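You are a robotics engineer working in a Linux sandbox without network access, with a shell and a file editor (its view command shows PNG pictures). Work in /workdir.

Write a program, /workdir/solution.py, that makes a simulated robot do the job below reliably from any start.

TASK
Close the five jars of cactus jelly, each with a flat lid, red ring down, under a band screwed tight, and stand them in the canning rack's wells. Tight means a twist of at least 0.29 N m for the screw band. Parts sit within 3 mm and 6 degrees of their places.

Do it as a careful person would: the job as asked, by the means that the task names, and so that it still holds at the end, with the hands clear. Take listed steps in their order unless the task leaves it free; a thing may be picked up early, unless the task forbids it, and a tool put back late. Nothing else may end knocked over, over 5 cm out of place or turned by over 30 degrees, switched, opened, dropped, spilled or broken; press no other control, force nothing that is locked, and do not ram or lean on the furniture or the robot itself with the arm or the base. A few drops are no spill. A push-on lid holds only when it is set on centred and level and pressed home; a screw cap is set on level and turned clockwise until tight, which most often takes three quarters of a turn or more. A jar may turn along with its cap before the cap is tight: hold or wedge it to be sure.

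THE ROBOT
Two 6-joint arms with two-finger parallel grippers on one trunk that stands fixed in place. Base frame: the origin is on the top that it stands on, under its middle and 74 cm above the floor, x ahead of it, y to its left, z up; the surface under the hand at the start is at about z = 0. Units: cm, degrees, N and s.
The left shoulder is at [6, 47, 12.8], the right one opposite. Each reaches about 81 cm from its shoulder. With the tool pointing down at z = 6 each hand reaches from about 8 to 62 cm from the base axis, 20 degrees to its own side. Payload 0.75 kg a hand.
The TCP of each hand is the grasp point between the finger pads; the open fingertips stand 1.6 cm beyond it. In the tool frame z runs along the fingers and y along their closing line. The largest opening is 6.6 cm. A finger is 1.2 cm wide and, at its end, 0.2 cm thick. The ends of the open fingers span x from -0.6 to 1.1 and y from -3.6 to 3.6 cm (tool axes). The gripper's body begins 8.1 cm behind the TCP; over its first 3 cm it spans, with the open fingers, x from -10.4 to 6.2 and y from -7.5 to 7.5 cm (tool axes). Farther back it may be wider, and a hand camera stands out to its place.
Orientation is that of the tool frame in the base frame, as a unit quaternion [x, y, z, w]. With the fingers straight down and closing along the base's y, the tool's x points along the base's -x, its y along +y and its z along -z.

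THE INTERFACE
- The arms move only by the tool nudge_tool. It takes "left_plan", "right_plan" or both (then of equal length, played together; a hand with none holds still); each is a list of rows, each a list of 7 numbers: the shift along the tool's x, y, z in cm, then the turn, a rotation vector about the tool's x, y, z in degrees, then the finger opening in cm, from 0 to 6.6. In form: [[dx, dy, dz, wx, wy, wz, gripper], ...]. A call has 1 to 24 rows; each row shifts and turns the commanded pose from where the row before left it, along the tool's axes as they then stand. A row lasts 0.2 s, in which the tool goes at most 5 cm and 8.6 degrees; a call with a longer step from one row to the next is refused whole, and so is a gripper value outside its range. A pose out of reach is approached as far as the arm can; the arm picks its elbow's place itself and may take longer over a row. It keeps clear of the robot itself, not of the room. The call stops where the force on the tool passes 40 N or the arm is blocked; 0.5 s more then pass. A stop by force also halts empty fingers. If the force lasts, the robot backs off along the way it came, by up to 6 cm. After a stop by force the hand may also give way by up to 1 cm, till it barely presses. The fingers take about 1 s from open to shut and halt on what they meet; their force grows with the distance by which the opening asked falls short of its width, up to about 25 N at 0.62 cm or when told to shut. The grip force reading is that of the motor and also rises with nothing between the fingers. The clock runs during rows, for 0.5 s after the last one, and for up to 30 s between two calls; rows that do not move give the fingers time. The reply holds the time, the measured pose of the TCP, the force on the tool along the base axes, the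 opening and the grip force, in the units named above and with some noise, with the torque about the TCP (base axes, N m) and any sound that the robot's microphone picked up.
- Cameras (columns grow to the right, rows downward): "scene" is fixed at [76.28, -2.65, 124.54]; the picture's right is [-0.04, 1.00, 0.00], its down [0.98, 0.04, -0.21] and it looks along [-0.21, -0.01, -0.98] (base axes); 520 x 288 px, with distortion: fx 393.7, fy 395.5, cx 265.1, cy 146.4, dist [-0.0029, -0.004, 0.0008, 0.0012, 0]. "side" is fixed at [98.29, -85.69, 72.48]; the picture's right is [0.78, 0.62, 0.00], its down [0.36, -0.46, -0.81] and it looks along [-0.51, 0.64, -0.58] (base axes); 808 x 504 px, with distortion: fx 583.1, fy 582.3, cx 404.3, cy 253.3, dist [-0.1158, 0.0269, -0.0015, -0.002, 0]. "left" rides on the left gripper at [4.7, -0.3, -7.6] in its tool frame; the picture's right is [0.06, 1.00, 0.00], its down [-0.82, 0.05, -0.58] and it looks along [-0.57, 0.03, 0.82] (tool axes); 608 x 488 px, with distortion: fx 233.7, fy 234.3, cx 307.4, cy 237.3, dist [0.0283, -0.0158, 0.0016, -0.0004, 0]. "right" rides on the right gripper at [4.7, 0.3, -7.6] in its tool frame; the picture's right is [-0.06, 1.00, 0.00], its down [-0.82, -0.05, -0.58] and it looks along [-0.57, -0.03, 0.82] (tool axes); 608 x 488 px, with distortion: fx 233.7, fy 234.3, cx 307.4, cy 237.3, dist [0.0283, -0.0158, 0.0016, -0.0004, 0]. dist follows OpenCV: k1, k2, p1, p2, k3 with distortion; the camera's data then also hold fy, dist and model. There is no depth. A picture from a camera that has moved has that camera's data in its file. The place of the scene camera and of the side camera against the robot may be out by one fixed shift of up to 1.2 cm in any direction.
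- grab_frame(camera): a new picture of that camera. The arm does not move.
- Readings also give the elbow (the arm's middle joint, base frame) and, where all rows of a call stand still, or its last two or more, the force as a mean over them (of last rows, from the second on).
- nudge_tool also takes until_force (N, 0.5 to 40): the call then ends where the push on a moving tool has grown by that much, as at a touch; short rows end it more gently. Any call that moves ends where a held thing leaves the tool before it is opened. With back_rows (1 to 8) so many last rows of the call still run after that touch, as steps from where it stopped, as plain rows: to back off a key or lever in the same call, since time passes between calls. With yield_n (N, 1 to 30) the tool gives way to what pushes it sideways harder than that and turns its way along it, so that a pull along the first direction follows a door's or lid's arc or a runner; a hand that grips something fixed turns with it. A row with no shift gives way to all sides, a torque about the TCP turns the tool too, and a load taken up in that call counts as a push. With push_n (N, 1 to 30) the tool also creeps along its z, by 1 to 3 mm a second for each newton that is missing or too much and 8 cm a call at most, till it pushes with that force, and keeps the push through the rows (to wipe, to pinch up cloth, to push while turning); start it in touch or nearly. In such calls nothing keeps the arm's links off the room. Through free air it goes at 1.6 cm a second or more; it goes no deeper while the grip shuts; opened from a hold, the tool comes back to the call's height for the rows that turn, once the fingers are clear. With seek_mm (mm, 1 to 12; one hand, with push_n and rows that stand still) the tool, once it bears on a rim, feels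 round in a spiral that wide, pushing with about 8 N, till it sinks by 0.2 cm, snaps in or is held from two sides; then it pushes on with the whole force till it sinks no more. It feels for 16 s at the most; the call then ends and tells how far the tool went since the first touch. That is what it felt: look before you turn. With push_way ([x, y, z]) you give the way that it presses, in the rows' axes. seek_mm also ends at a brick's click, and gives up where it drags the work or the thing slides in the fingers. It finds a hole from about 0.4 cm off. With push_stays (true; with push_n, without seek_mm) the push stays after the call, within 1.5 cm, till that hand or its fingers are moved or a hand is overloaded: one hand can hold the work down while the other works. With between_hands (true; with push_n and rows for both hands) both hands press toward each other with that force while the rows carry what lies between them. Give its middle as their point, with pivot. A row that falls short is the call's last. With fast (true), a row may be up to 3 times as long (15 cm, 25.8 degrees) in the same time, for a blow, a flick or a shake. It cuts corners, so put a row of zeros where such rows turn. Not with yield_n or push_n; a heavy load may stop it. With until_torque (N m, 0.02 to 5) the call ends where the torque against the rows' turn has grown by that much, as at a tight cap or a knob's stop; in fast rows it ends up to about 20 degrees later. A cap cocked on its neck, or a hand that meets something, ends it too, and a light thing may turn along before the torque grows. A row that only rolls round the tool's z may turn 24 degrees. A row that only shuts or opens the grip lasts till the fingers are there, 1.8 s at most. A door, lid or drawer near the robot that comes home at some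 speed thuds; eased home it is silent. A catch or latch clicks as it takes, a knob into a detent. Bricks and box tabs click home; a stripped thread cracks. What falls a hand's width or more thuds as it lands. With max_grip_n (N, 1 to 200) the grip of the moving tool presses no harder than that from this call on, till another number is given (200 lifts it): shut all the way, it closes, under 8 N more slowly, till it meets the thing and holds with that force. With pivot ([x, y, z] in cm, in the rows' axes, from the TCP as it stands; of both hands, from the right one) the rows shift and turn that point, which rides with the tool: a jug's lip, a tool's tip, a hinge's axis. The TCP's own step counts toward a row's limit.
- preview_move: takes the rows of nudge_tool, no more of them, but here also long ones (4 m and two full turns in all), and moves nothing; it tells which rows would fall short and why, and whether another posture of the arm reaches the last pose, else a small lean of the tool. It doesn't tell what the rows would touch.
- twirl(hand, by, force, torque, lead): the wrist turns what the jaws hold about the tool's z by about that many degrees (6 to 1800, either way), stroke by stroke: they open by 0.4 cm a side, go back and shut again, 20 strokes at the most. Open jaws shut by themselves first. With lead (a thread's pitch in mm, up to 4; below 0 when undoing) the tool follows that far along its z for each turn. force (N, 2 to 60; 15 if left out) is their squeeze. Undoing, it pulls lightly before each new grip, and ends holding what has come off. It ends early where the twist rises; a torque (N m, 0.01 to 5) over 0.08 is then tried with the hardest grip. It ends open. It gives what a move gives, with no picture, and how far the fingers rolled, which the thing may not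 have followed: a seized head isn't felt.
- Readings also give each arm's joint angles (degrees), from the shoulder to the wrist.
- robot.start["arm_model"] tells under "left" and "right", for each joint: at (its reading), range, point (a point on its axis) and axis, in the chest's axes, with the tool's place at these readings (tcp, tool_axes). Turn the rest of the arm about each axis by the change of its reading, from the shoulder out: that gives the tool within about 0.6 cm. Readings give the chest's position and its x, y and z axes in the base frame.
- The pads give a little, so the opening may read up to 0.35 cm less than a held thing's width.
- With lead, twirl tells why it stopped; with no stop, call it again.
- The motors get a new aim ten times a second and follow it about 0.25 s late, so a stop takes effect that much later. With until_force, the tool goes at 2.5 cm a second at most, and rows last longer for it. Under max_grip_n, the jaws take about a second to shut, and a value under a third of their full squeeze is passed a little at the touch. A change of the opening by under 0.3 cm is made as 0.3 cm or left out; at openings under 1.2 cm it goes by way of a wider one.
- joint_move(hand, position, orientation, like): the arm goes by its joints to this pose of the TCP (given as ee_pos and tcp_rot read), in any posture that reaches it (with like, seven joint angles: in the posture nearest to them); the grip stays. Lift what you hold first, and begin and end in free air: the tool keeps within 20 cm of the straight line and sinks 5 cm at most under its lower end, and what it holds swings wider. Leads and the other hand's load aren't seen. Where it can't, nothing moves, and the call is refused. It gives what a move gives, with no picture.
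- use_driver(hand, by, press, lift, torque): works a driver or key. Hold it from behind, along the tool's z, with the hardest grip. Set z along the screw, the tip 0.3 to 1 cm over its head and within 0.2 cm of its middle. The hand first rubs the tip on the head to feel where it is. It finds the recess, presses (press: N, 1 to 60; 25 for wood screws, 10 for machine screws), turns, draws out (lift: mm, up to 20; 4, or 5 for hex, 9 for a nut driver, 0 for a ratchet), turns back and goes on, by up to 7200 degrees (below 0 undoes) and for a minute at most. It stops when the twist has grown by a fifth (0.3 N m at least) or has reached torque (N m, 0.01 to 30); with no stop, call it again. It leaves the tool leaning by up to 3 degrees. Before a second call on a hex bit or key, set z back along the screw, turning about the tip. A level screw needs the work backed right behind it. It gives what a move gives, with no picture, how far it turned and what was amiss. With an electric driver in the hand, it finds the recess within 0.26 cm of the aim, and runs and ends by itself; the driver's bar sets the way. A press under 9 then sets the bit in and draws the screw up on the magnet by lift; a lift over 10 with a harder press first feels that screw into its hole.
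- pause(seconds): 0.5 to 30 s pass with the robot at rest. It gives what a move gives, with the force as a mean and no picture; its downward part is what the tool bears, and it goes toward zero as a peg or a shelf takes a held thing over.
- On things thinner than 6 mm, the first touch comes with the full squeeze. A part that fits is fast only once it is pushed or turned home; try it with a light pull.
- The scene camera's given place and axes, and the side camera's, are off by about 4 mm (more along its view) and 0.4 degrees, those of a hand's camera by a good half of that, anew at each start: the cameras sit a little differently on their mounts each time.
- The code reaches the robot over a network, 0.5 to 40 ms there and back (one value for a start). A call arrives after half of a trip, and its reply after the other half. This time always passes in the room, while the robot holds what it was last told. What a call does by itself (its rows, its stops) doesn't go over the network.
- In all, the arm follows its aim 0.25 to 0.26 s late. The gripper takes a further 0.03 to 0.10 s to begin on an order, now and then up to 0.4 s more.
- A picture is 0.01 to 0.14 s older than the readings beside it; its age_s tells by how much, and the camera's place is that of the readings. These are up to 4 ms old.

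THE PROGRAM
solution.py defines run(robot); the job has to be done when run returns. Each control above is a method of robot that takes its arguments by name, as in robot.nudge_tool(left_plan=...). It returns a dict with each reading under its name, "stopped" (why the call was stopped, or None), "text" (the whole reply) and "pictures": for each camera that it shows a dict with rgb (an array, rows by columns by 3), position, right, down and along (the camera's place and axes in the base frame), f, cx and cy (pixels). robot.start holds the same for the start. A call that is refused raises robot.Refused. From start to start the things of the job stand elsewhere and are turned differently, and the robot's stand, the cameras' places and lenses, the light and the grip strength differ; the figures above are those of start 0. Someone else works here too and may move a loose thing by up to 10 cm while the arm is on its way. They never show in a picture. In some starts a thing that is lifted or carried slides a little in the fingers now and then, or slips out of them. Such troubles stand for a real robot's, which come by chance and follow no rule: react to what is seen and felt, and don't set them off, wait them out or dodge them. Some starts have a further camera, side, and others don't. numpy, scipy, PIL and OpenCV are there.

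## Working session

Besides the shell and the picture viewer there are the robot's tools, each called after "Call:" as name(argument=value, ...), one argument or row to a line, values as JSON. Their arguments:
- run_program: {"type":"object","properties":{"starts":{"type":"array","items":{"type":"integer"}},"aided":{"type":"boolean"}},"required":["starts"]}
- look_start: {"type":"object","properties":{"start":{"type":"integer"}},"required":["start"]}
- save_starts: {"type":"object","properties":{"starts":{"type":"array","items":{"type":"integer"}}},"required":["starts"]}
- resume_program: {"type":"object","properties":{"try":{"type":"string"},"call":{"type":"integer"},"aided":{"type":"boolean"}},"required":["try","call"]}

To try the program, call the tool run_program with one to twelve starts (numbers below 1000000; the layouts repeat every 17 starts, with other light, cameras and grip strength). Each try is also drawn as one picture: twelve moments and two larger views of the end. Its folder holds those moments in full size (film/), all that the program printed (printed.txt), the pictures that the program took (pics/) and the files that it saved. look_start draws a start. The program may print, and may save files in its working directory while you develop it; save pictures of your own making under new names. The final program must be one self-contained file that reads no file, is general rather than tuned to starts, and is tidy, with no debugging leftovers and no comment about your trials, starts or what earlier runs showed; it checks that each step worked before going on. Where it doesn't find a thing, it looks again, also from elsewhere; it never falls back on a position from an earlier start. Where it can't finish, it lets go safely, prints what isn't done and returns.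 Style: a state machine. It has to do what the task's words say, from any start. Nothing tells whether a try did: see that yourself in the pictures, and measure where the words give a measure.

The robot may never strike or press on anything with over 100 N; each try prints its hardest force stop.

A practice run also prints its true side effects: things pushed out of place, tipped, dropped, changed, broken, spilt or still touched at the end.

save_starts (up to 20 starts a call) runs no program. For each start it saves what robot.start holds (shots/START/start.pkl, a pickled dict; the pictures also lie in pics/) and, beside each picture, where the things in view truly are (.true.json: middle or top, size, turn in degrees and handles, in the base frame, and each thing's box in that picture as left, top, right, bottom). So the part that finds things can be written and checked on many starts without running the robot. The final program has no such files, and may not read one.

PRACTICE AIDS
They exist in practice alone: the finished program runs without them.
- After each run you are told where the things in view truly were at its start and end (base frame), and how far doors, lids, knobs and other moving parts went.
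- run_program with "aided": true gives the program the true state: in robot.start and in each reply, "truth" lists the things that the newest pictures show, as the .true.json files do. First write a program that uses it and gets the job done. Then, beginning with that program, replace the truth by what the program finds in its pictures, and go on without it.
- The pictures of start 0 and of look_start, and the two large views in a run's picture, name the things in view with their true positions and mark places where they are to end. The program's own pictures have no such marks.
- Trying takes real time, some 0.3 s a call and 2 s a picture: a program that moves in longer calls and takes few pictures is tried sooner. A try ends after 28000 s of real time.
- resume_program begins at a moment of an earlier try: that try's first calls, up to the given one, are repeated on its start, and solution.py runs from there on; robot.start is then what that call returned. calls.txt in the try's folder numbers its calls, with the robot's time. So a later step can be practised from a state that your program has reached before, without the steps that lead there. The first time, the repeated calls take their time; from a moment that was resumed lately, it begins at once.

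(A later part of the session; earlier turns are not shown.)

```bash
cd /workdir; cat src/d_find.py; cat src/e_room.py
```

```text
# ---------------------------------------------------------------- finding the parts

USUAL_TOP = {"lid": 2.58, "band": 2.65, "jar": 10.6}


def kind_by_colour(shot, centre, normal=UP):
    red, _, grey = colour_shares(shot, centre, normal, [0.6, 1.4, 2.1])
    _, gold_rim, grey_rim = colour_shares(shot, centre, normal, [3.0, 3.2, 3.4])
    if gold_rim > 0.35:
        return "band"
    if red > 0.12:
        return "jar"
    return "lid" if min(grey, grey_rim) > 0.5 else None


def parts_in(shot, kinds, height, rough=False):
    """The parts of these kinds that a picture shows with their tops near a height. Rough, while its tilt is unknown."""
    found = []
    for centre, score in zip(*round_things(shot, height, 36)):
        kind, distance = kind_by_colour(shot, centre), size(centre - shot.origin)
        if score > 0.45 and kind in kinds:
            part = locate(shot, kind, centre, UP, 1.0, 0.1 * distance if rough else 1.6, 8.0)
            part = part if rough or distance > 30 else locate_tilted(shot, part)
            if part.quality > (0.48 if kind == "jar" else 0.35) and part.shown > 0.4:
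                found.append(part)
    return found


def mouth_shows(shot, jar):
    """A jar's mouth has a pale rim or a golden band, while the wood shows through its foot."""
    out, closed = spokes(jar.normal, 36), jar.kind == "lying closed jar"
    back, radius = (0.85, 3.55) if closed else (0.27, 3.2)
    r, g, b = shot.colours((jar.centre - back * jar.normal + radius * out)[out @ unit(shot.origin - jar.centre) > 0.4]).T
    return np.median(1 - b / (1.6 * g + 6) if closed else b / (r + 15)) if len(r) > 2 else 0.7


def locate_lying(shot, jar, floor, reach):
    """Fits a jar near a guess. One that lies flat is kept on the floor; one that is propped up may be seen by its top."""
    kind, flat = jar.kind, not jar.normal[2]
    face_on = not flat and unit(shot.origin - jar.centre) @ jar.normal > 0.7
    edges, (radius, height) = {"lying jar": "jar", "lying closed jar": "band"}[kind] if face_on else kind, BULK[kind]
    for reach, deep, lean in ((reach, 0.6, 10.0), (0.5, 0.1, 3.0), (0.0, 0.1, 3.0)):
        jar = locate(shot, edges, jar.centre, jar.normal, reach, deep if flat else deep + 0.4 * reach, lean if flat else 1.5 * lean)
        jar.kind = kind
        if flat:
            middle, jar.normal = on_plane(shot, jar.middle, floor + radius), heading(bearing(jar.normal))
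            jar.centre = middle + height / 2 * jar.normal
    return jar


def jelly_patches(shot, reach):
    points, pixels = ground_plan(shot, BULK["jar"][0], reach, 2)
    jelly = cv2.GaussianBlur(np.float32(jelly_share(shot.pick(shot.image, pixels)) > 0.8) * shot.shows(pixels), (0, 0), 6)
    return points[(jelly == cv2.dilate(jelly, np.ones((13, 13)))) & (jelly > 0.2)]


def fallen_jar_at(shot, kind, patch, floor, slants):
    """A patch of jelly is tried as a jar that is turned every way. The slants are given with the heights of its middle."""
    def fit(middle, normal, reach):
        return locate_lying(shot, Part(kind, middle + BULK[kind][1] / 2 * normal, normal), floor, reach)

    fits = [fit(on_plane(shot, patch, height), unit(heading(yaw) + rise * UP), 3.5) for rise, height in slants for yaw in range(0, 360, 20)]
    jar = max(fits, key=lambda fit: fit.quality * fit.shown)
    ways = [jar] if jar.normal[2] > 0.3 else [jar, fit(jar.middle, -jar.normal, 0.6)]
    return max(ways, key=lambda way: mouth_shows(shot, way) + 0.3 * way.quality)


def inverted_jar_at(shot, kind, patch, floor):
    """The jar that stands on its mouth, if that suits a patch of jelly better than one that stands on its foot."""
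    def fit(normal):
        half = BULK[kind][1] / 2
        tops = [at_height(on_plane(shot, patch, height), floor(patch) + half) + half * normal for height in (3.4, 5.5, 7.5)]
        return max((locate_lying(shot, Part(kind, top, normal), 0.0, 2.5) for top in tops), key=lambda jar: jar.quality * jar.shown)

    jar, upright = fit(-UP), fit(UP)
    stands = jar.lean > 172 and abs(jar.centre[2] - floor(jar.centre)) < 0.8 and jar.shown > 0.7
    rivals = (mouth_shows(shot, rival) for rival in (upright, Part(kind, jar.foot, -jar.normal)))
    if stands and jar.quality > upright.quality + 0.04 and mouth_shows(shot, jar) > max(0.57, *rivals) + 0.15:
        return jar


def lying_jars_in(shot, kind, floor):
    """The jars that lie flat, are propped up on something or stand upside down. floor gives the height under a point."""
    found = []
    for patch in jelly_patches(shot, 26):
        jar = fallen_jar_at(shot, kind, patch, floor(patch), [(0.0, BULK["jar"][0])])
        if jar.quality < 0.5:
            propped = fallen_jar_at(shot, kind, patch, floor(patch), [(0.05, 7.0), (0.5, 5.2), (1.2, 5.6)])
            rests = -1.2 < propped.outline()[:, 2].min() < WELL_HEIGHT + 1.0 and propped.middle[2] > floor(patch) + 4.0
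            if rests and propped.lean > 8 and propped.quality > max(jar.quality + 0.08, 0.48) and propped.shown > 0.7:
                jar = propped
            if (inverted := inverted_jar_at(shot, kind, patch, floor)) and inverted.quality > jar.quality + 0.08:
                jar = inverted
        found.append(jar)
    return [jar for jar in found if jar.quality > 0.43 and jar.shown > 0.55]


def on_plane(shot, point, height):
    """Where the line of sight through a point meets a level plane."""
    way = point - shot.origin
    return shot.origin + way * (height - shot.origin[2]) / way[2]


def adjust(arm, shots, kinds):
    """Calibrates an arm by pictures of the parts as they lie."""
    places = {}
    for rough in (True, False):
        arm.model.sightings = []
        for shot in shots:
            arm.place(shot)
            for part in parts_in(shot, kinds, USUAL_TOP[kinds[0]], rough):
                at = on_plane(shot, part.centre, USUAL_TOP[part.kind])
                near = [key for key in places if key[0] == part.kind and apart(places[key], at) < 4.5]
                if part.shown > 0.6 and size(at - shot.origin) < (33 if rough else 38):
                    arm.note(shot, near[0] if near else (part.kind, at.tobytes()), [np.nan, np.nan, at[2]], part)
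            if rough and arm.model.sightings:
                places = arm.model.calibrate()
    if len(arm.model.sightings) < 6:
        raise Trouble(f"the {arm.hand} camera sees too few parts to be calibrated")
    arm.model.calibrate()


# ---------------------------------------------------------------- the fixtures

CARD_SIZE, CARD_LEAN = (30.4, 42.0), 28.0
MAT_SIZE, MAT_TOP = (32.8, 40.2), 1.0
BOARD_SIZE = (33.0, 27.6)
RACK_RADIUS, RACK_FLOOR = 12.3, 0.8
WELLS, WELL_CIRCLE, WELL_HEIGHT = 5, 8.33, 3.65


class Spot:
    """Where a fixture stands and how it is turned."""

    def __init__(self, x, y, yaw=0.0, quality=0.0):
        self.origin, self.yaw, self.axes, self.quality = np.array([x, y, 0.0]), yaw, turn(UP, yaw), quality

    def world(self, points):
        return np.asarray(points, float) @ self.axes.T + self.origin

    def local(self, points):
        return (np.asarray(points, float) - self.origin) @ self.axes

    def inside(self, point, extent):
        """How far a point lies inside the fixture's edge."""
        return float(np.min(np.array(extent) / 2 - np.abs(self.local(point)[:2])))


def frame_outline(length, width):
    """Points round a rectangle and the outward way at each."""
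    run = np.linspace(-0.46, 0.46, 16)[:, None]
    sides = [(sign * a * depth / 2 + run * b * breadth, sign * a + 0 * run)
             for a, b, depth, breadth in ((EX, EY, length, width), (EY, EX, width, length)) for sign in (1, -1)]
    return np.vstack([side[0] for side in sides]), np.vstack([side[1] for side in sides])


def outline(name):
    if name == "rack":
        return RACK_RADIUS * spokes(UP, 48) + RACK_FLOOR * UP, spokes(UP, 48)
    if name == "card":
        points, outward = frame_outline(*CARD_SIZE)
        lean, low = turn(EY, 90 - CARD_LEAN), points[:, 0] > -0.15 * CARD_SIZE[0]
        return (points[low] - CARD_SIZE[0] / 2 * EX) @ lean.T, outward[low] @ lean.T
    points, outward = frame_outline(*(MAT_SIZE if name == "mat" else BOARD_SIZE))
    return points + MAT_TOP * UP, outward


def fit_outline(shot, name, middle, spans):
    """Finds a pale fixture on the wooden top, by the step in colour round it; spans are x, y and turn."""
    points, outward = outline(name)
    r, g, b = np.moveaxis(cv2.GaussianBlur(shot.image, (0, 0), 0.8), 2, 0)
    warmth = np.where((r + g + b > 130) & (shot.clear > 0), (r - b + 2 * (r - g)) / (r + g + b + 30), np.nan)
    best, spans = np.array(middle, float), np.array(spans, float)
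    for step in (1.2, 0.4, 0.15):
        steps = np.array([step, step, 2.5 * step])
        xs, ys, yaws = (at + gap * np.arange(-(span // gap), span // gap + 1) for at, span, gap in zip(best, spans, steps))
        places, found = np.array(list(itertools.product(xs, ys, [0.0])))[:, None], []
        for yaw in yaws:
            inner, outer = (shot.pick(warmth, shot.project(places + (points + side * (0.3 + step / 2) * outward) @ turn(UP, yaw).T))
                            for side in (-1, 1))
            score = np.mean(np.tanh(np.nan_to_num(outer - inner) / 0.05), 1)
            found.append((score.max(), *places[score.argmax(), 0, :2], yaw))
        quality, *best = max(found)
        spans = np.minimum(spans, 1.5 * steps)
    return Spot(*best, quality)


def wells_of(rack):
    return [rack.world(WELL_CIRCLE * heading(72.0 * k) + WELL_HEIGHT * UP) for k in range(WELLS)]


def find_rack(shot, guess, span):
    """The rack's place by its plate, and its turn by its rings; of the five like turns, the nearest to the guess."""
    x, y = fit_outline(shot, "rack", (*guess.origin[:2], 0.0), (span, span, 0.0)).origin[:2]
    shifts = np.array(list(itertools.product(range(-6, 7, 2), repeat=2)))

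    def rings_show(rack):
        drawn = [edge_pixels(shot, edge, well, UP, 40)[1:3] for well in wells_of(rack) for edge in EDGES["well"]]
        pixels, outward = np.concatenate(drawn, axis=1)
        strength = np.maximum(shot.edge_strength(pixels[:, None] + shifts, outward, GREY, 0, 1.4), 0)
        return np.sum(shot.shows(pixels[:, None] + shifts) * strength / (strength + 4), 0).max()

    return max((Spot(x, y, guess.yaw + yaw) for yaw in np.arange(-36, 36, 1.5)), key=rings_show)


def wells_in(shot, rack, numbers=range(WELLS)):
    """The rings that a picture shows well, by their numbers."""
    seen = {k: locate(shot, "well", wells_of(rack)[k], UP, 0.8, 0.5, 1.0) for k in numbers}
    return {k: well for k, well in seen.items() if well.quality > 0.38 and well.shown > 0.5}


def rack_through(centres, weights, guess):
    """The rack whose wells lie nearest to these centres; a single well leaves its turn as guessed."""
    numbers = list(centres)
    given = np.array([centres[k][:2] for k in numbers])

    def misfit(x):
        gaps = (np.array(wells_of(Spot(*x)))[numbers, :2] - given) * np.array(weights)[:, None]
        return np.r_[gaps.ravel(), 0.02 * (x[2] - guess.yaw)]

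    return Spot(*least_squares(misfit, [*guess.origin[:2], guess.yaw], loss="soft_l1", f_scale=0.06).x)


class Room:
    """The fixtures and the loose parts as they were last seen."""

    def __init__(self):
        self.parts = []
        self.card = self.mat = self.board = self.rack = self.scene_pose = None

    def fit(self, scene, feet):
        """Finds the fixtures. The plates under the arms' feet tell where the scene camera truly is."""
        self.card = fit_outline(scene, "card", (28, -5, 0), (14, 16, 24))
        masked = scene.copy()
        self.hide_card(masked)
        errors = [camera_error(masked, *plate_edges(feet), (7, 7, 5, 3, 2, 1.5), most_roll) for most_roll in (0.0, 1.0)]
        shift, roll, _ = max(errors, key=lambda error: error[2])
        log("scene", shift, roll, _)  # DEV
        scene.origin, scene.axes = self.scene_pose = scene.origin + shift, scene.axes @ turn(scene.axes[2], roll).T
        self.card = fit_outline(scene, "card", (*self.card.origin[:2], self.card.yaw), (2.5, 2.5, 3))
        self.mat = fit_outline(scene, "mat", (52, 28, 0), (14, 14, 15))
        self.board = fit_outline(scene, "board", (52, -40, 0), (14, 14, 15))
        self.rack = self.rack_in(scene)

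    def refit(self, scene):
        """Finds the mat and the board again. What lies on one that has been shifted has gone along with it."""
        for name, extent in (("mat", MAT_SIZE), ("board", BOARD_SIZE)):
            before = getattr(self, name)
            now = fit_outline(scene, name, (*before.origin[:2], before.yaw), (4, 4, 9))
            log("refit", name, now.origin - before.origin, now.yaw - before.yaw, now.quality, before.quality)  # DEV
            if apart(now.origin, before.origin) + 0.4 * abs(now.yaw - before.yaw) > 0.7:
                for part in self.parts:
                    if before.inside(part.middle, extent) > 0:
                        part.centre = now.world(before.local(part.centre))
                setattr(self, name, now)

    def rack_in(self, scene):
        scene.origin, scene.axes = self.scene_pose
        return fit_outline(scene, "rack", (50, -5, 0), (20, 20, 0))

    def floor(self, point):
        """The height of the surface under a point."""
        if max(self.mat.inside(point, MAT_SIZE), self.board.inside(point, BOARD_SIZE)) > 0:
            return MAT_TOP
        return RACK_FLOOR if apart(point, self.rack.origin) < RACK_RADIUS else 0.0

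    def support(self, top):
        """The height of what a jar with this top stands on: the surface under it, or the rack's rings."""
        perched = apart(top, self.rack.origin) < RACK_RADIUS and top[2] > WELL_HEIGHT + BULK["jar"][1] - 0.8
        return WELL_HEIGHT + 0.2 if perched else self.floor(top)

    def overhang(self, part):
        """How far a part reaches beyond the mat and the board, where the top may end."""
        brink = max(self.mat.origin[0] + MAT_SIZE[0] / 2, self.board.origin[0] + BOARD_SIZE[0] / 2)
        return max(part.middle[0] + BULK[part.kind][0] - brink, 0.0)

    def card_distance(self, points):
        half = np.array([*CARD_SIZE, 1.0]) / 2
        return beyond(np.abs(self.card.local(points) @ turn(EY, 90 - CARD_LEAN) + half * [1, 0, 1]) - half).min()

    def distance(self, points, spare=()):
        """The least distance of these points from the card, the rack and the parts, but for the spared ones."""
        card = self.card_distance(points)
        solids = [part for part in self.parts if part not in spare]
        if self.rack not in spare and points[:, 2].min() < WELL_HEIGHT + 3:
            solids += [Part("plate", self.rack.origin + RACK_FLOOR * UP), *(Part("well", well + 0.2 * UP) for well in wells_of(self.rack))]
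        return float(min([card, 5 * card, *(solid.distance(points).min() for solid in solids)]))

    def hide_card(self, shot):
        """Its drawings of bands and jars are not to be taken for parts."""
        face = box((-CARD_SIZE[0], 0), np.array([-0.5, 0.5]) * CARD_SIZE[1], (0, 0))
        shot.hide_ahead(self.card.world(face @ turn(EY, 90 - CARD_LEAN).T), 2)

    def of_kind(self, *kinds):
        return [part for part in self.parts if part.kind in kinds]

    def at(self, part):
        """What is now known to be in a part's place."""
        return next((known for known in self.of_kind(part.kind) if apart(known.centre, part.centre) < 3.5), part)

    def forget(self, *parts):
        self.parts = [part for part in self.parts if part not in parts]

    def learn(self, part):
        """Takes note of a part, in place of whatever was known to be there."""
        self.forget(*[known for known in self.parts if apart(known.middle, part.middle) < 3.5])
        self.parts.append(part)
        return part
```

```bash
cd /workdir; sed -n 330,860p src/f_job.py
```

```text
        return rack_through(wells, np.ones(len(wells)), rack).yaw

    def examine(self, shot, part, reach=2.5):
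        """Finds a part again in a picture from close by. Where it is gone, notes what is seen instead."""
        found = locate_tilted(shot, locate(shot, part.kind, part.centre, part.normal, reach, 0.6 * reach, 8.0))
        self.room.forget(part)
        tell(self, "examine", found)  # DEV
        if seen_well(found) and abs(found.centre[2] - part.centre[2]) < 1.8:
            if reach < 2 or kind_by_colour(shot, found.centre, found.normal) in (part.kind, None):
                return self.room.learn(found)
        self.notice(shot, ("jar",) if part.kind == "jar" else ("lid", "band"))
        raise Trouble(f"the {part.kind} is not where it was")

    def measure_hold(self, arm, shot):
        """Finds how a part sits in the fingers, where it may have slid or swivelled, and masks it in the picture."""
        (p, r), held, fits = shot.tool, arm.held, []
        guess = held.moved(p, r)
        searches = [partial(locate_held, shot, held, 0.6, 6), partial(locate_held, shot, held, 1.5, 36)]
        if held.kind in ("lid", "band"):
            searches.insert(0, lambda: locate(shot, held.kind, guess.centre, guess.normal, 1.2, 0.8, 10.0).moved(-r.T @ p, r.T))
        for search in searches:
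            found = search()
            log("hold", found.kind, "q %.2f %.2f" % (found.quality, found.shown), "moved", r @ (found.centre - held.centre), "%.1f" % angle_between(found.normal, held.normal), "w", arm.width, arm.read("finger_force"), "ahead/up", ((r @ (found.centre - HEEL)) @ np.array([cross(r[:, 1], UP), UP]).T), arm.touches(found))  # DEV
            unmoved = size(found.centre - held.centre) < 0.35 and angle_between(found.normal, held.normal) < 4
            fits += [found] if seen_well(found, 0.45 if arm.load else 0.22 if unmoved else 0.34) and arm.touches(found) else []
            if fits and fits[-1].quality > 0.45:
                break
        if fits:
            arm.held = max(fits, key=lambda fit: fit.quality - 0.07 * size(fit.centre - held.centre)
                           - 0.002 * angle_between(fit.normal, held.normal))
            tell(self, "hold", arm.held.moved(p, r))  # DEV
            shot.hide(arm.held.moved(p, r).outline(), 4)
        return bool(fits)

    def check_hold(self, arm):
        shot = arm.look()
        if not (arm.gripping and (self.measure_hold(arm, shot) or arm.load)):
            raise Trouble(f"the {arm.held.kind} does not sit in the fingers as it should")
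        return shot

    def top_in(self, shot, reach):
        """The top of the jar in work, if a picture shows it standing within this reach of its last place."""
        jar, others = self.work, [*self.stowed.values(), *self.loose("jar")]
        self.room.hide_card(shot)
        kinds, heights = ("band",) if jar.tight else KINDS, (11.0, 13.6) if jar.lost else (jar.centre[2] + 0.4,)
        for height in heights:
            tops = [top for top in parts_in(shot, kinds, height) if apart(top.centre, jar.centre) < reach
                    and -0.7 < top.centre[2] - self.room.support(top.centre) - JAR_HEIGHT < 2.9
                    and (not jar.lost or top.quality > 0.52 and top.shown > 0.6)
                    and all(apart(top.centre, other.centre) > 5 for other in others)]
            if tops:
                return min(tops, key=lambda top: apart(top.centre, jar.centre))

    def top_of_work(self, arm):
        """The part that is uppermost on the jar in work, and the picture that shows it."""
        jar = self.work
        for distance, pitch in ((15, 20), (26, 15)):
            shot = arm.view(jar.centre, distance, pitch, yaw=self.change)
            if top := self.top_in(shot, 12):
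                log("work shows", top.kind, "off %.2f rise %.2f lean %.1f" % (apart(top.centre, jar.centre), top.centre[2] - jar.centre[2], top.lean))  # DEV
                tell(self, "top", top)  # DEV
                return top, shot
        jar.lost = True
        raise Trouble("the jar in work is not seen")

    def place_work(self, at, lost=False):
        """Takes note of where the jar in work stands. An open one that is off the mat is to be fetched anew."""
        jar = self.work
        jar.centre, jar.normal, jar.lost = at_height(at, (self.room.floor if lost else self.room.support)(at) + JAR_HEIGHT), UP, lost
        self.room.forget(jar)
        self.room.parts.append(jar)
        if jar.top == "jar" and not lost and self.room.mat.inside(at, MAT_SIZE) < 2.5:
            self.work = None

    # ------------------------------------------------------------ planning

    def room_for(self, arm, part, grip, spare=()):
        """How much room an arm has in a grip, and on the last bit of the way to it."""
        least = np.inf
        for stop in grip.stops:
            if (q := arm.posture(grip.point, part.centre + stop, grip.r)) is None:
                return -np.inf
            least = min(least, arm.room_at(q, (part, *spare)), arm.ease(q))
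        return least

    def best_grip(self, arm, parts, grips, spare=(), enough=0.75 * BERTH):
        """The first of these parts and its grips that has enough room, or else the one with the most."""
        tried = []
        for part in parts:
            for grip in grips(part):
                tried.append((self.room_for(arm, part, grip, spare), part, grip))
                if tried[-1][0] > enough:
                    return part, grip
        gap, part, grip = max(tried, key=lambda option: option[0], default=(-1, None, None))
        log("  ! little room", arm.hand, "%.2f" % gap)  # DEV
        if gap < -min(0.1 * self.setbacks, 0.4):
            raise Trouble(f"the {arm.hand} hand has no room to take the next part" if tried else "a part is missing")
        return part, grip

    def jar_in(self, well):
        return Part("closed jar", at_height(wells_of(self.room.rack)[well], RACK_FLOOR + CLOSED_HEIGHT))

    def waiting_jars(self):
        """The open jars in the order in which they are taken: those that crowd the rack go first."""
        return sorted(self.loose("jar"), key=lambda jar: apart(jar.centre, self.room.rack.origin))

    def gaps_round(self, jar):
        """By arm and pitch, the room in each grip on a closed jar: to the card, each well's jar and each waiting jar."""
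        others, tables = [*map(self.jar_in, range(WELLS)), *self.waiting_jars()], {}
        for arm, pitch in itertools.product((self.left, self.right), ROOT_PITCHES):
            table = [np.full(1 + len(others), -np.inf)]
            for grip in root_grips(arm.facing(jar.centre), pitch):
                postures = [arm.posture(grip.point, jar.centre + stop, grip.r) for stop in grip.stops]
                if all(q is not None for q in postures):
                    points = np.vstack([arm.bulk(q) for q in postures])
                    gaps = [self.room.card_distance(points) - 0.5, *(other.distance(points).min() + 0.3 for other in others)]
                    table.append(np.minimum(gaps, min(map(arm.ease, postures))))
            tables[arm, pitch] = np.array(table)
        return tables

    def plan(self, closed_jar=None, stands_in=None):
        """The least crowded way to fill the rack, as moves: the cost, the well, the arm and its pitch.

        A jar that neither arm can take all the way is handed over in a well that both reach."""
        free, waiting = set(range(WELLS)) - set(self.stowed), 1 + WELLS + np.arange(len(self.waiting_jars()))
        places = {well: self.gaps_round(self.jar_in(well)) for well in free}
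        places["station"] = self.gaps_round(Part("closed jar", self.station + CLOSED_HEIGHT * UP))
        places["here"] = self.gaps_round(closed_jar) if closed_jar else places["station"]

        @cache
        def move(source, well, filled):
            standing = [0, *(1 + k for k in (*self.stowed, *filled)), *waiting[len(filled):]]
            costs = {way: 0.15 + 0.3 * (way[1] / 70) ** 6 + 0.6 * (source == "here") * self.tried.count((well, *way))
                     + sum(crowding(places[end][way][:, standing].min(1).max()) for end in (source, well)) for way in places[well]}
            way = min(costs, key=costs.get)
            return 0.0 if source == "here" and well == stands_in else costs[way], well, *way

        def filling(well, filled):
            source = "station" if filled else "here"
            ways = [[move(source, well, filled)]] + [[move(source, via, filled), move(via, well, filled)] for via in free - filled - {well, stands_in if not filled else None}]
            return min(ways, key=cost)

        plan = min(([step for n, well in enumerate(order) for step in filling(well, frozenset(order[:n]))]
                    for order in itertools.permutations(free)), key=cost)
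        log("plan", [("%.2f" % c, w, a.hand[0], int(p)) for c, w, a, p in plan])  # DEV
        return plan

    def room_to_deliver(self, arm, spot, pitch):
        jar = Part("jar", spot + JAR_HEIGHT * UP)
        return max(self.room_for(arm, jar, grip, self.room.parts) for grip in neck_grips(arm.facing(spot), pitch)[:5])

    def station_cost(self, spot):
        if self.left.posture(PAD, spot + 17 * UP, attitude(self.left.facing(spot))) is None:
            return np.inf
        lids = sorted(apart(lid.centre, spot) for lid in self.loose("lid")) + [np.inf] * 2
        gaps = [2 * (lids[0] - 6.5), lids[1] - 10.5, max(self.room_to_deliver(self.right, spot, pitch) for pitch in (45, 50, 55))]
        return crowding(np.array(gaps)).sum() + 0.1 * len(self.bands_near(spot))

    def best_station(self):
        """The jars are closed near the corner of the mat that both hands reach; the mat keeps them from turning."""
        corner = np.array([3.8, 3.8, 0.0]) - np.array([*MAT_SIZE, 0.0]) / 2
        return min((self.room.mat.world(corner + [x, y, MAT_TOP]) for x in (0, 1.5, 3.5, 6) for y in (0, 2)), key=self.station_cost)

    def bands_near(self, spot):
        return [band for band in self.loose("band") if apart(band.centre, spot) < 8.5]

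    def free_spot(self, arm):
        """The spot of an arm's mat or board with the most room round it."""
        fixture, extent, room, reach = (self.room.mat, MAT_SIZE, 11.0, 42) if arm is self.left else (self.room.board, BOARD_SIZE, 18.0, 48)
        spots = fixture.world(box(*np.outer(np.array(extent) / 2 - 4.6, [-1, 1]), (MAT_TOP, MAT_TOP)))
        others = [self.station, self.station + 2 * EY, self.room.rack.origin, *(part.middle for part in self.room.parts)]
        return max(spots, key=lambda spot: min(room, *(apart(spot, at) for at in others)) - 0.03 * abs(apart(spot, arm.shoulder) - reach))

    def carrying_attitude(self, arm, place):
        """The tool's axes for setting down what it holds, from the side that has room; a jar may lean a little for reach."""
        held, options = arm.held, []
        level = levelled(arm.pose[1], held)
        yaw, top = arm.facing(place) - bearing(cross(level[:, 1], UP)), Part(held.kind, place + BULK[held.kind][1] * UP)
        for lean, off in itertools.product((0, 3, 6) if arm.load else (0,), (*YAWS, 40, -40)):
            grip = Grip(held.centre, 0 * UP, turn(UP, yaw + off) @ turn(level[:, 1], -lean) @ level)
            with arm.unladen():
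                options.append((min(self.room_for(arm, top, grip, [self.work]), 0.75 * BERTH) - 0.2 * lean, grip.r))
        return max(options, key=lambda option: option[0])[1]

    # ------------------------------------------------------------ getting ready

    def survey(self):
        for arm in (self.right, self.left):
            arm.park()
        self.room.fit(self.scene(), [arm.shoulder for arm in self.arms])
        yaws = [self.calibrate(arm) for arm in self.arms]
        if apart(self.room.rack_in(self.scene()).origin, self.room.rack.origin) > 1.0:
            raise Trouble("the rack has been moved")
        self.room.rack = Spot(*self.room.rack.origin[:2], yaws[-1])
        log("rack", self.room.rack.origin, yaws)  # DEV
        for arm in (self.right, self.left):
            self.search(arm)
        return self.choose_station

    def choose_station(self):
        self.station = self.best_station()
        log("station", self.station, len(self.room.parts))  # DEV
        return self.draw_rack if max(move[0] for move in self.plan()) > 1.0 else self.next_step

    def draw_rack(self):
        """Where a well is beyond the easy reach of both hands, the empty rack is drawn a little nearer."""
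        room, rack = self.room, self.room.rack

        def drawn(ring):
            return Spot(*(rack.origin + DRAW_BY * unit(at_height(ring - rack.origin, 0)))[:2], rack.yaw)

        def cost_after(ring):
            room.rack = drawn(ring)
            blocked = max(room.mat.inside(room.rack.origin, MAT_SIZE), room.board.inside(room.rack.origin, BOARD_SIZE)) > -RACK_RADIUS
            moves, room.rack = [(np.inf,)] if blocked else self.plan(), rack
            return cost(moves)

        ring = Part("well", min(wells_of(rack), key=cost_after))
        goal = drawn(ring.centre)
        hooks = [(arm, grip) for arm in self.arms for grip in ring_hooks(unit(goal.origin - rack.origin), arm.facing(ring.centre))]
        arm, grip = max(hooks, key=lambda hook: min(self.room_for(hook[0], ring, hook[1], [rack]), BERTH))
        self.make_way_for(arm).fingers(0.0)
        above, *sweep = ring.centre + grip.stops
        arm.travel(grip.point, above, grip.r, exact=0.2)
        for at, step in zip(sweep, (0.6, 0.25, 0.5, 0.8)):
            arm.put(grip.point, at, step=step)
            log("draw", arm.pose[0] + arm.pose[1] @ grip.point - at, arm.read("contact_force"))  # DEV
        arm.open()
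        room.rack = find_rack(arm.view(at_height(goal.origin, WELL_HEIGHT), 26, 25), goal, 4.0)
        log("drawn", room.rack.origin - rack.origin, room.rack.yaw - rack.yaw, room.rack.origin)  # DEV
        if apart(room.rack.origin, goal.origin) > DRAW_BY / 2:
            raise Trouble("the rack has not come along")
        return self.next_step

    def next_step(self):
        """Goes on with the jar in work, or else makes room for the next one and fetches it."""
        if self.work:
            return self.find_work if self.work.lost else self.inspect_closed_jar if self.work.tight else self.inspect_station
        if len(self.stowed) == WELLS:
            return self.finish
        for jar in sorted(self.loose("lying jar"), key=lambda jar: -jar.middle[1]):
            if not self.loose("jar") or jar.middle[1] > self.room.rack.origin[1] - RACK_RADIUS - 7:
                return partial(self.stand_up, jar)
        if not self.loose("jar"):
            return self.look_for_jars
        if self.left.held and self.left.held.kind == "band":
            return self.put_aside
        for band in self.bands_near(self.station):
            if not self.left.held:
                return partial(self.take_band, band, self.put_aside)
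        crowded = any(apart(lid.centre, self.station) < 14 for lid in self.loose("lid"))
< truncated lines 252-271 >
...f load:
            arm.load = 0.0
            arm.shift(0.1 * UP, learn=False)
        arm.let_go(2.0 if held.kind == "band" else OPEN)
        if held.kind == "closed jar":
            arm.shift(0.2 * ahead + 0.2 * UP, step=0.3, exact=0.2)
        if held.kind == "lid":
            arm.shift(-min(0.4, arm.pose[0][2] + arm.pose[1][2] @ HEEL - self.room.floor(arm.pose[0])) * UP, step=0.3, learn=False)
        arm.shift(1.5 * (ahead if held.kind == "lid" else UP), step=0.5, learn=False)
        arm.shift((3.8 if held.kind == "closed jar" else 3.2) * UP, step=0.9)
        self.check_release(arm, held, load, spot)

    def check_release(self, arm, held, load, spot):
        """Shutting the fingers a little shows whether they have come away empty."""
        if held.kind != "band" and arm.fingers(5.6, force=LID_SQUEEZE) > 5.9:
            arm.held, arm.load = held, load
            if load:
                arm.fingers(5.0)
            raise Trouble(f"the {held.kind} has stayed in the fingers")
        if load:
            self.place_work(spot)
            arm.open()

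    def put_aside(self):
        self.room.learn(self.set_down(self.make_way_for(self.left), self.free_spot(self.left)))
        return self.next_step

    # ------------------------------------------------------------ the open jar

    def look_for_jars(self):
        self.search(self.right)
        if not self.loose("jar") and not self.loose("lying jar"):
            self.lose(Part("jar", self.room.board.origin))
        return self.next_step

    def arms_by_distance(self, place):
        return sorted(self.arms, key=lambda arm: apart(arm.shoulder, place))

    def places_to_look(self):
        """Where the jar in work was last, where the scene camera sees jelly that no known jar holds, and the whole top."""
        last = at_height(self.work.centre, 4)
        yield self.arms_by_distance(last)[0], last
        shot = self.open_scene()
        self.room.hide_card(shot)
        for jar in (*self.stowed.values(), *self.loose("jar"), *self.loose("lying jar")):
            shot.hide(jar.outline(), 1)
        for patch in sorted(jelly_patches(shot, 80), key=partial(apart, last))[:3]:
            yield self.arms_by_distance(patch)[0], patch
        places = sorted([last, *box((22, 62), (-54, 54), (4, 4), 20)], key=partial(apart, last))
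        for arm in self.arms_by_distance(last):
            yield from ((arm, place) for place in places if 25 < apart(place, arm.shoulder) < 64)

    def find_work(self):
        """The jar in work has fallen or has been moved."""
        jar, kind = self.work, "lying closed jar" if self.work.strokes else "lying jar"
        self.room.forget(*self.loose("lying closed jar"))
        for arm, place in self.places_to_look():
            if not (shot := self.make_way_for(arm).try_view(place, 25, 8, yaw=self.change)):
                continue
            top = self.top_in(shot, np.inf)
            log("look", arm.hand, place, top and (top.kind, top.centre, top.lean, top.quality, top.shown))  # DEV
            if top and (top.kind != "jar" or top.lean < 7):
                jar.top = top.kind
                self.place_work(top.centre)
                return self.next_step
            taken = [*self.stowed.values(), *self.loose("lying jar")]
            for fallen in [Part(kind, top.centre, top.normal)] if top else self.lying_in(shot, kind, taken):
                tell(self, "found", fallen)  # DEV
                self.room.forget(jar)
                self.work = jar if jar.strokes else None
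                self.room.learn(fallen)
                return partial(self.stand_up, fallen) if self.work else self.next_step
        raise Trouble("the jar in work is not found")

    def examine_lying(self, shot, jar, reach):
        found = locate_lying(shot, jar, self.room.floor(jar.middle), reach)
        tell(self, "lying", found)  # DEV
        turned = Part(jar.kind, found.foot, -found.normal)
        if not seen_well(found, 0.33) or reach > 1 and jar.normal[2] < 0.3 and mouth_shows(shot, found) < mouth_shows(shot, turned):
            self.lose(jar)
            raise Trouble("the fallen jar is not where it was")
        self.room.forget(jar)
        return self.room.learn(found)

    def stand_up(self, jar):
        """A hand takes a fallen jar by its neck if that is bare and has room round it, or else by its body."""
        arms = self.arms_by_distance(jar.middle)
        if arms[0].held:
            return self.put_aside
        self.make_way_for(arms[0]).open()
        jar = self.examine_lying(arms[0].view(jar.middle - 3 * heading(arms[0].facing(jar.middle)), 22, 3, yaw=self.change), jar, 2.0)
        for arm, (grips, state) in itertools.product(arms, self.ways_to_take(jar)):
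            with arm.unladen(OPEN):
                has_room = any(self.room_for(arm, jar, grip) > 0 for grip in grips(jar))
            if has_room:
                return self.put_aside if arm.held else partial(state, arm, jar)
        return partial(self.push_clear, jar)

    def ways_to_take(self, jar):
        """The kinds of grip that suit a fallen jar, each with the state that uses it."""
        by_neck, by_body = (mouth_grips, self.raise_by_neck), (partial(body_grips, self.room.floor), self.take_by_body)
        return [by_neck] * (jar.kind == "lying jar") + [by_body] * (jar.lean > 80) if jar.lean < INVERTED else []

    def gain_by(self, push):
        """What a push is worth: the room round the jar afterwards and in the grips on it, unless that is a poor place for it."""
        jar, in_grips = push.outcome(self.room.floor), [-3.0]
        for arm, (grips, _) in itertools.product(self.arms, self.ways_to_take(jar)):
            with arm.unladen(OPEN):
                in_grips += [self.room_for(arm, jar, grip, [push.jar]) for grip in list(grips(jar))[::2]]
        sunk = max(0.3, *(self.room.floor(point) - point[2] for point in jar.outline()))
        around = self.room.distance(jar.outline(), [push.jar])
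        repeats = sum(max(apart(jar.centre, before.centre), apart(jar.foot, before.foot)) < 1.7 for before in self.pushed_from)
        stretch = max(min(apart(jar.middle, arm.shoulder) for arm in self.arms) - 60, 0)
        return min(around, 0.3) + 0.05 * min(around, 5.0) + 0.6 * min(max(in_grips), 1.5) - 2 * sunk - repeats - 0.08 * stretch

    def push_clear(self, jar):
        """A fallen jar that leaves the fingers no room is pushed to where there is more, but never toward the brink."""
        options = [(False, 0.0, None, None, None)]
        for push in pushes_on(self.room.floor, jar):
            if self.room.overhang(push.outcome(self.room.floor)) > self.room.overhang(jar):
                continue
            gain = self.gain_by(push)
            for arm in self.arms:
                with arm.unladen(0.0):
                    for grip in push.grips(arm.facing(jar.middle)):
                        beside = arm.room_at(arm.posture(PAD, jar.centre + grip.stops[1], grip.r))
                        gap = min(self.room_for(arm, jar, grip), beside + 0.4, 1.0)
                        options.append((gap > 0, gain + 0.3 * gap, arm, grip, push))
            log("push", push.way, push.along, push.step, "gain %.2f" % gain, max((option[:2] for option in options if option[4] is push)))  # DEV
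        has_room, _, arm, grip, push = max(options, key=lambda option: option[:2])
        if not has_room or len(self.pushed_from) >= MOST_PUSHES:
            self.lose(jar)
            raise Trouble("no hand has room at the fallen jar")
        if arm.held:
            return self.put_aside
        self.make_way_for(arm).fingers(0.0)
        above, *sweep = jar.centre + grip.stops
        arm.travel(PAD, above, grip.r, exact=0.2)
        self.pushed_from.append(jar)
        self.lose(jar)
        for at, step in zip(sweep, (0.6, 0.2, 0.15, 0.6)):
            arm.put(PAD, at, step=step, learn=step > 0.2)
            log("pushed", arm.hand, arm.pose[0] + arm.pose[1] @ PAD - at, arm.read("contact_force"))  # DEV
        self.lose(push.outcome(self.room.floor))
        return self.check_mat

    def check_mat(self):
        """The mat and the board lie loose, and a jar that is pushed against one of them may shift it."""
        before = self.room.mat
        self.room.refit(self.open_scene())
        if self.room.mat is not before:
            self.station = self.best_station()
        return self.find_work

    def raise_by_neck(self, arm, jar):
        """The jar is held lightly and swivels as its neck is raised. Then it is gripped hard and lifted."""
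        self.make_way_for(arm).open()
        grip = self.best_grip(arm, [jar], mouth_grips)[1]
        arm.travel(WAIST, jar.centre - 3.5 * jar.normal * jar.lean / 90 - 7.5 * grip.r[:, 2], grip.r, exact=0.15)
        jar = self.examine_lying(arm.look(), jar, 1.0)
        grip = self.best_grip(arm, [jar], mouth_grips)[1]
        above, *stops, lifted = jar.centre + grip.stops + self.change / 60 * grip.r[:, 1]
        log("grip", to_vector(grip.r @ attitude(bearing(jar.normal)).T), self.room_for(arm, jar, grip))  # DEV
        arm.put(WAIST, above, grip.r, step=1.0)
        for at, exact in zip(stops, (0.06, 0.08, None, None)):
            arm.put(WAIST, at, step=0.35, exact=exact)
            log("at", arm.pose[0] + arm.pose[1] @ WAIST - at, arm.read("contact_force"), arm.q)  # DEV
        self.lose(jar)
        if arm.fingers(5.0, force=SWIVEL_SQUEEZE) < 5.8:
            raise Trouble("the fingers have missed the jar's neck")
        self.room.forget(self.work)
        for at in stops[4:]:
            arm.put(WAIST, at, step=0.4, learn=False)
            log("w", arm.width, arm.read("finger_force"), arm.pose[0] + arm.pose[1] @ WAIST - at)  # DEV
        arm.fingers(4.5)
        axis = attitude(0.0, RAISED_SLANT)[2]
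        arm.hold(Part("jar", WAIST + size(grip.offset) * axis, axis).moved(*arm.pose), JAR_WEIGHT)
        arm.put(WAIST, lifted, step=0.5, learn=False)
        self.check_hold(arm)
        return partial(self.bring_jar, arm, True)

    def take_by_body(self, arm, jar):
        """The fingertips feel for the floor, since they must pass as low as they can and yet not rub on it."""
        self.make_way_for(arm).open()
        grip = self.best_grip(arm, [jar], partial(body_grips, self.room.floor), enough=0.5)[1]
        log("grip", to_vector(attitude(bearing(jar.normal)).T @ grip.r), (grip.stops[0] - grip.offset) @ jar.normal, self.room_for(arm, jar, grip))  # DEV
        arm.travel(BLADE, jar.centre + grip.stops[0], grip.r, exact=0.12)
        before, jar = jar, self.examine_lying(arm.look(), jar, 1.0)
        spin = swing(before.normal, jar.normal)
        behind, *slide = jar.centre + np.array(grip.stops[1:]) @ spin.T
        self.lose(jar)
        arm.put(BLADE, behind + 1.5 * UP, spin @ grip.r, step=0.7, exact=0.08)
        arm.put(BLADE, behind - 0.6 * UP, step=0.25, learn=False)
        lift = max((arm.pose[0] + arm.pose[1] @ BLADE - behind)[2] + 0.33, 0.1) * UP
        log("lift", lift, arm.read("contact_force"))  # DEV
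        for at, exact in zip(slide, (0.06, 0.1, None, 0.15)):
            arm.put(BLADE, at + lift, step=0.3, exact=exact)
            log("at", (arm.pose[0] + arm.pose[1] @ BLADE - at - lift) @ turn(UP, bearing(jar.normal)), arm.read("contact_force"))  # DEV
            tell(self, "    ", jar, True)  # DEV
        if arm.fingers(5.0) < 5.9:
            raise Trouble("the fingers have missed the lying jar")
        tell(self, "gripped", jar, True); log("w", arm.width)  # DEV
        self.room.forget(self.work)
        arm.hold(Part("closed jar" if self.work.strokes else "jar", jar.centre + lift, jar.normal), JAR_WEIGHT)
        arm.held.centre -= EY * arm.held.centre[1]
        arm.shift(3 * UP, step=0.6)
        tell(self, "lifted", arm.carried, True)  # DEV
        self.check_hold(arm)
        return partial(self.bring_jar, arm)

    def upend(self, arm, spot):
        """Sets a jar that is held across the fingers on the edge of its foot, and lets it swivel upright round that edge.

        The wider the fingers then stand, the nearer it is to their tips, and the farther they must go on before they rise."""
        def grips(_):
            for pitch, off in itertools.product((62, 56, 50), YAWS):
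                grip = Grip(held.centre - depth * held.normal, -depth * UP, attitude(arm.facing(spot) + off, pitch))
                edge, slant = 3.0 * grip.ahead - height * UP, angle_between(grip.r @ held.normal, UP)
                arc = [edge + turn(grip.r[:, 1], slant * k / 3) @ (grip.offset - edge) for k in (3, 2, 1, 0)]
                grip.stops = [arc[0] + 2.5 * UP, *arc, arc[-1] + 1.8 * (grip.ahead + UP), arc[-1] + 2.7 * grip.ahead + 8.4 * UP]
                yield grip

        held, height = arm.held, BULK[arm.held.kind][1]
        jar, depth = Part(held.kind, spot + height * UP), (held.centre - BLADE) @ held.normal
        with arm.unladen():
            grip = self.best_grip(arm, [jar], grips)[1]
        above, *arc = jar.centre + grip.stops[:-2]
        arm.travel(grip.point, above, grip.r, exact=0.2)
        tell(self, "slanted", arm.carried, True); log("w", arm.width, "lean", arm.carried.lean)  # DEV
        arm.put(grip.point, arc[0] - 0.3 * UP, step=0.35, learn=False)
        arm.load = 0.0
        arm.fingers(5.0, force=SWIVEL_SQUEEZE)
        for at in arc[1:]:
            arm.put(grip.point, at - 0.2 * UP, step=0.3, learn=False)
            log("swivel", arm.pose[0] + arm.pose[1] @ grip.point - at, arm.read("contact_force"), arm.width, arm.read("finger_force"))  # DEV
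            tell(self, "swivel", jar, True)  # DEV
        (p, r), deeper = arm.pose, 1.8 + np.clip(5 * (arm.width - 6.32), 0.0, 1.3)
        arm.let_go()
        tell(self, "let go", jar, True)  # DEV
        arm.put(grip.point, p + r @ grip.point + deeper * grip.ahead + 1.8 * UP, step=0.4, learn=False)
        tell(self, "off it", jar, True)  # DEV
        arm.shift(0.9 * grip.ahead + 6.6 * UP, step=0.6)
        tell(self, "upright", jar, True)  # DEV
        self.check_release(arm, held, JAR_WEIGHT, spot)

    def take_jar(self):
        arm = self.make_way_for(self.right)
        rooms = {pitch: min(self.room_to_deliver(arm, self.station, pitch), BERTH) for pitch in (45, 40, 50, 55, 60)}
        pitches = sorted(rooms, key=lambda pitch: -rooms[pitch])[:3]

        def grips(jar):
            return [grip for pitch in pitches for grip in neck_grips(arm.facing(jar.centre) + self.change, pitch)]

        arm.open()
        jar = self.best_grip(arm, self.waiting_jars(), grips)[0]
        shot = arm.view(jar.centre, 18, 22, yaw=self.change)
        self.notice(shot, ("jar",))
        jar, grip = self.best_grip(arm, [self.examine(shot, self.room.at(jar))], grips)
        arm.travel(WAIST, jar.centre - 2 * grip.ahead + 4 * UP, grip.r, exact=0.15)
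        jar = self.examine(arm.look(), jar, 1.2)
        arm.put(WAIST, jar.centre + 1.7 * UP, step=0.7, exact=0.06)
```

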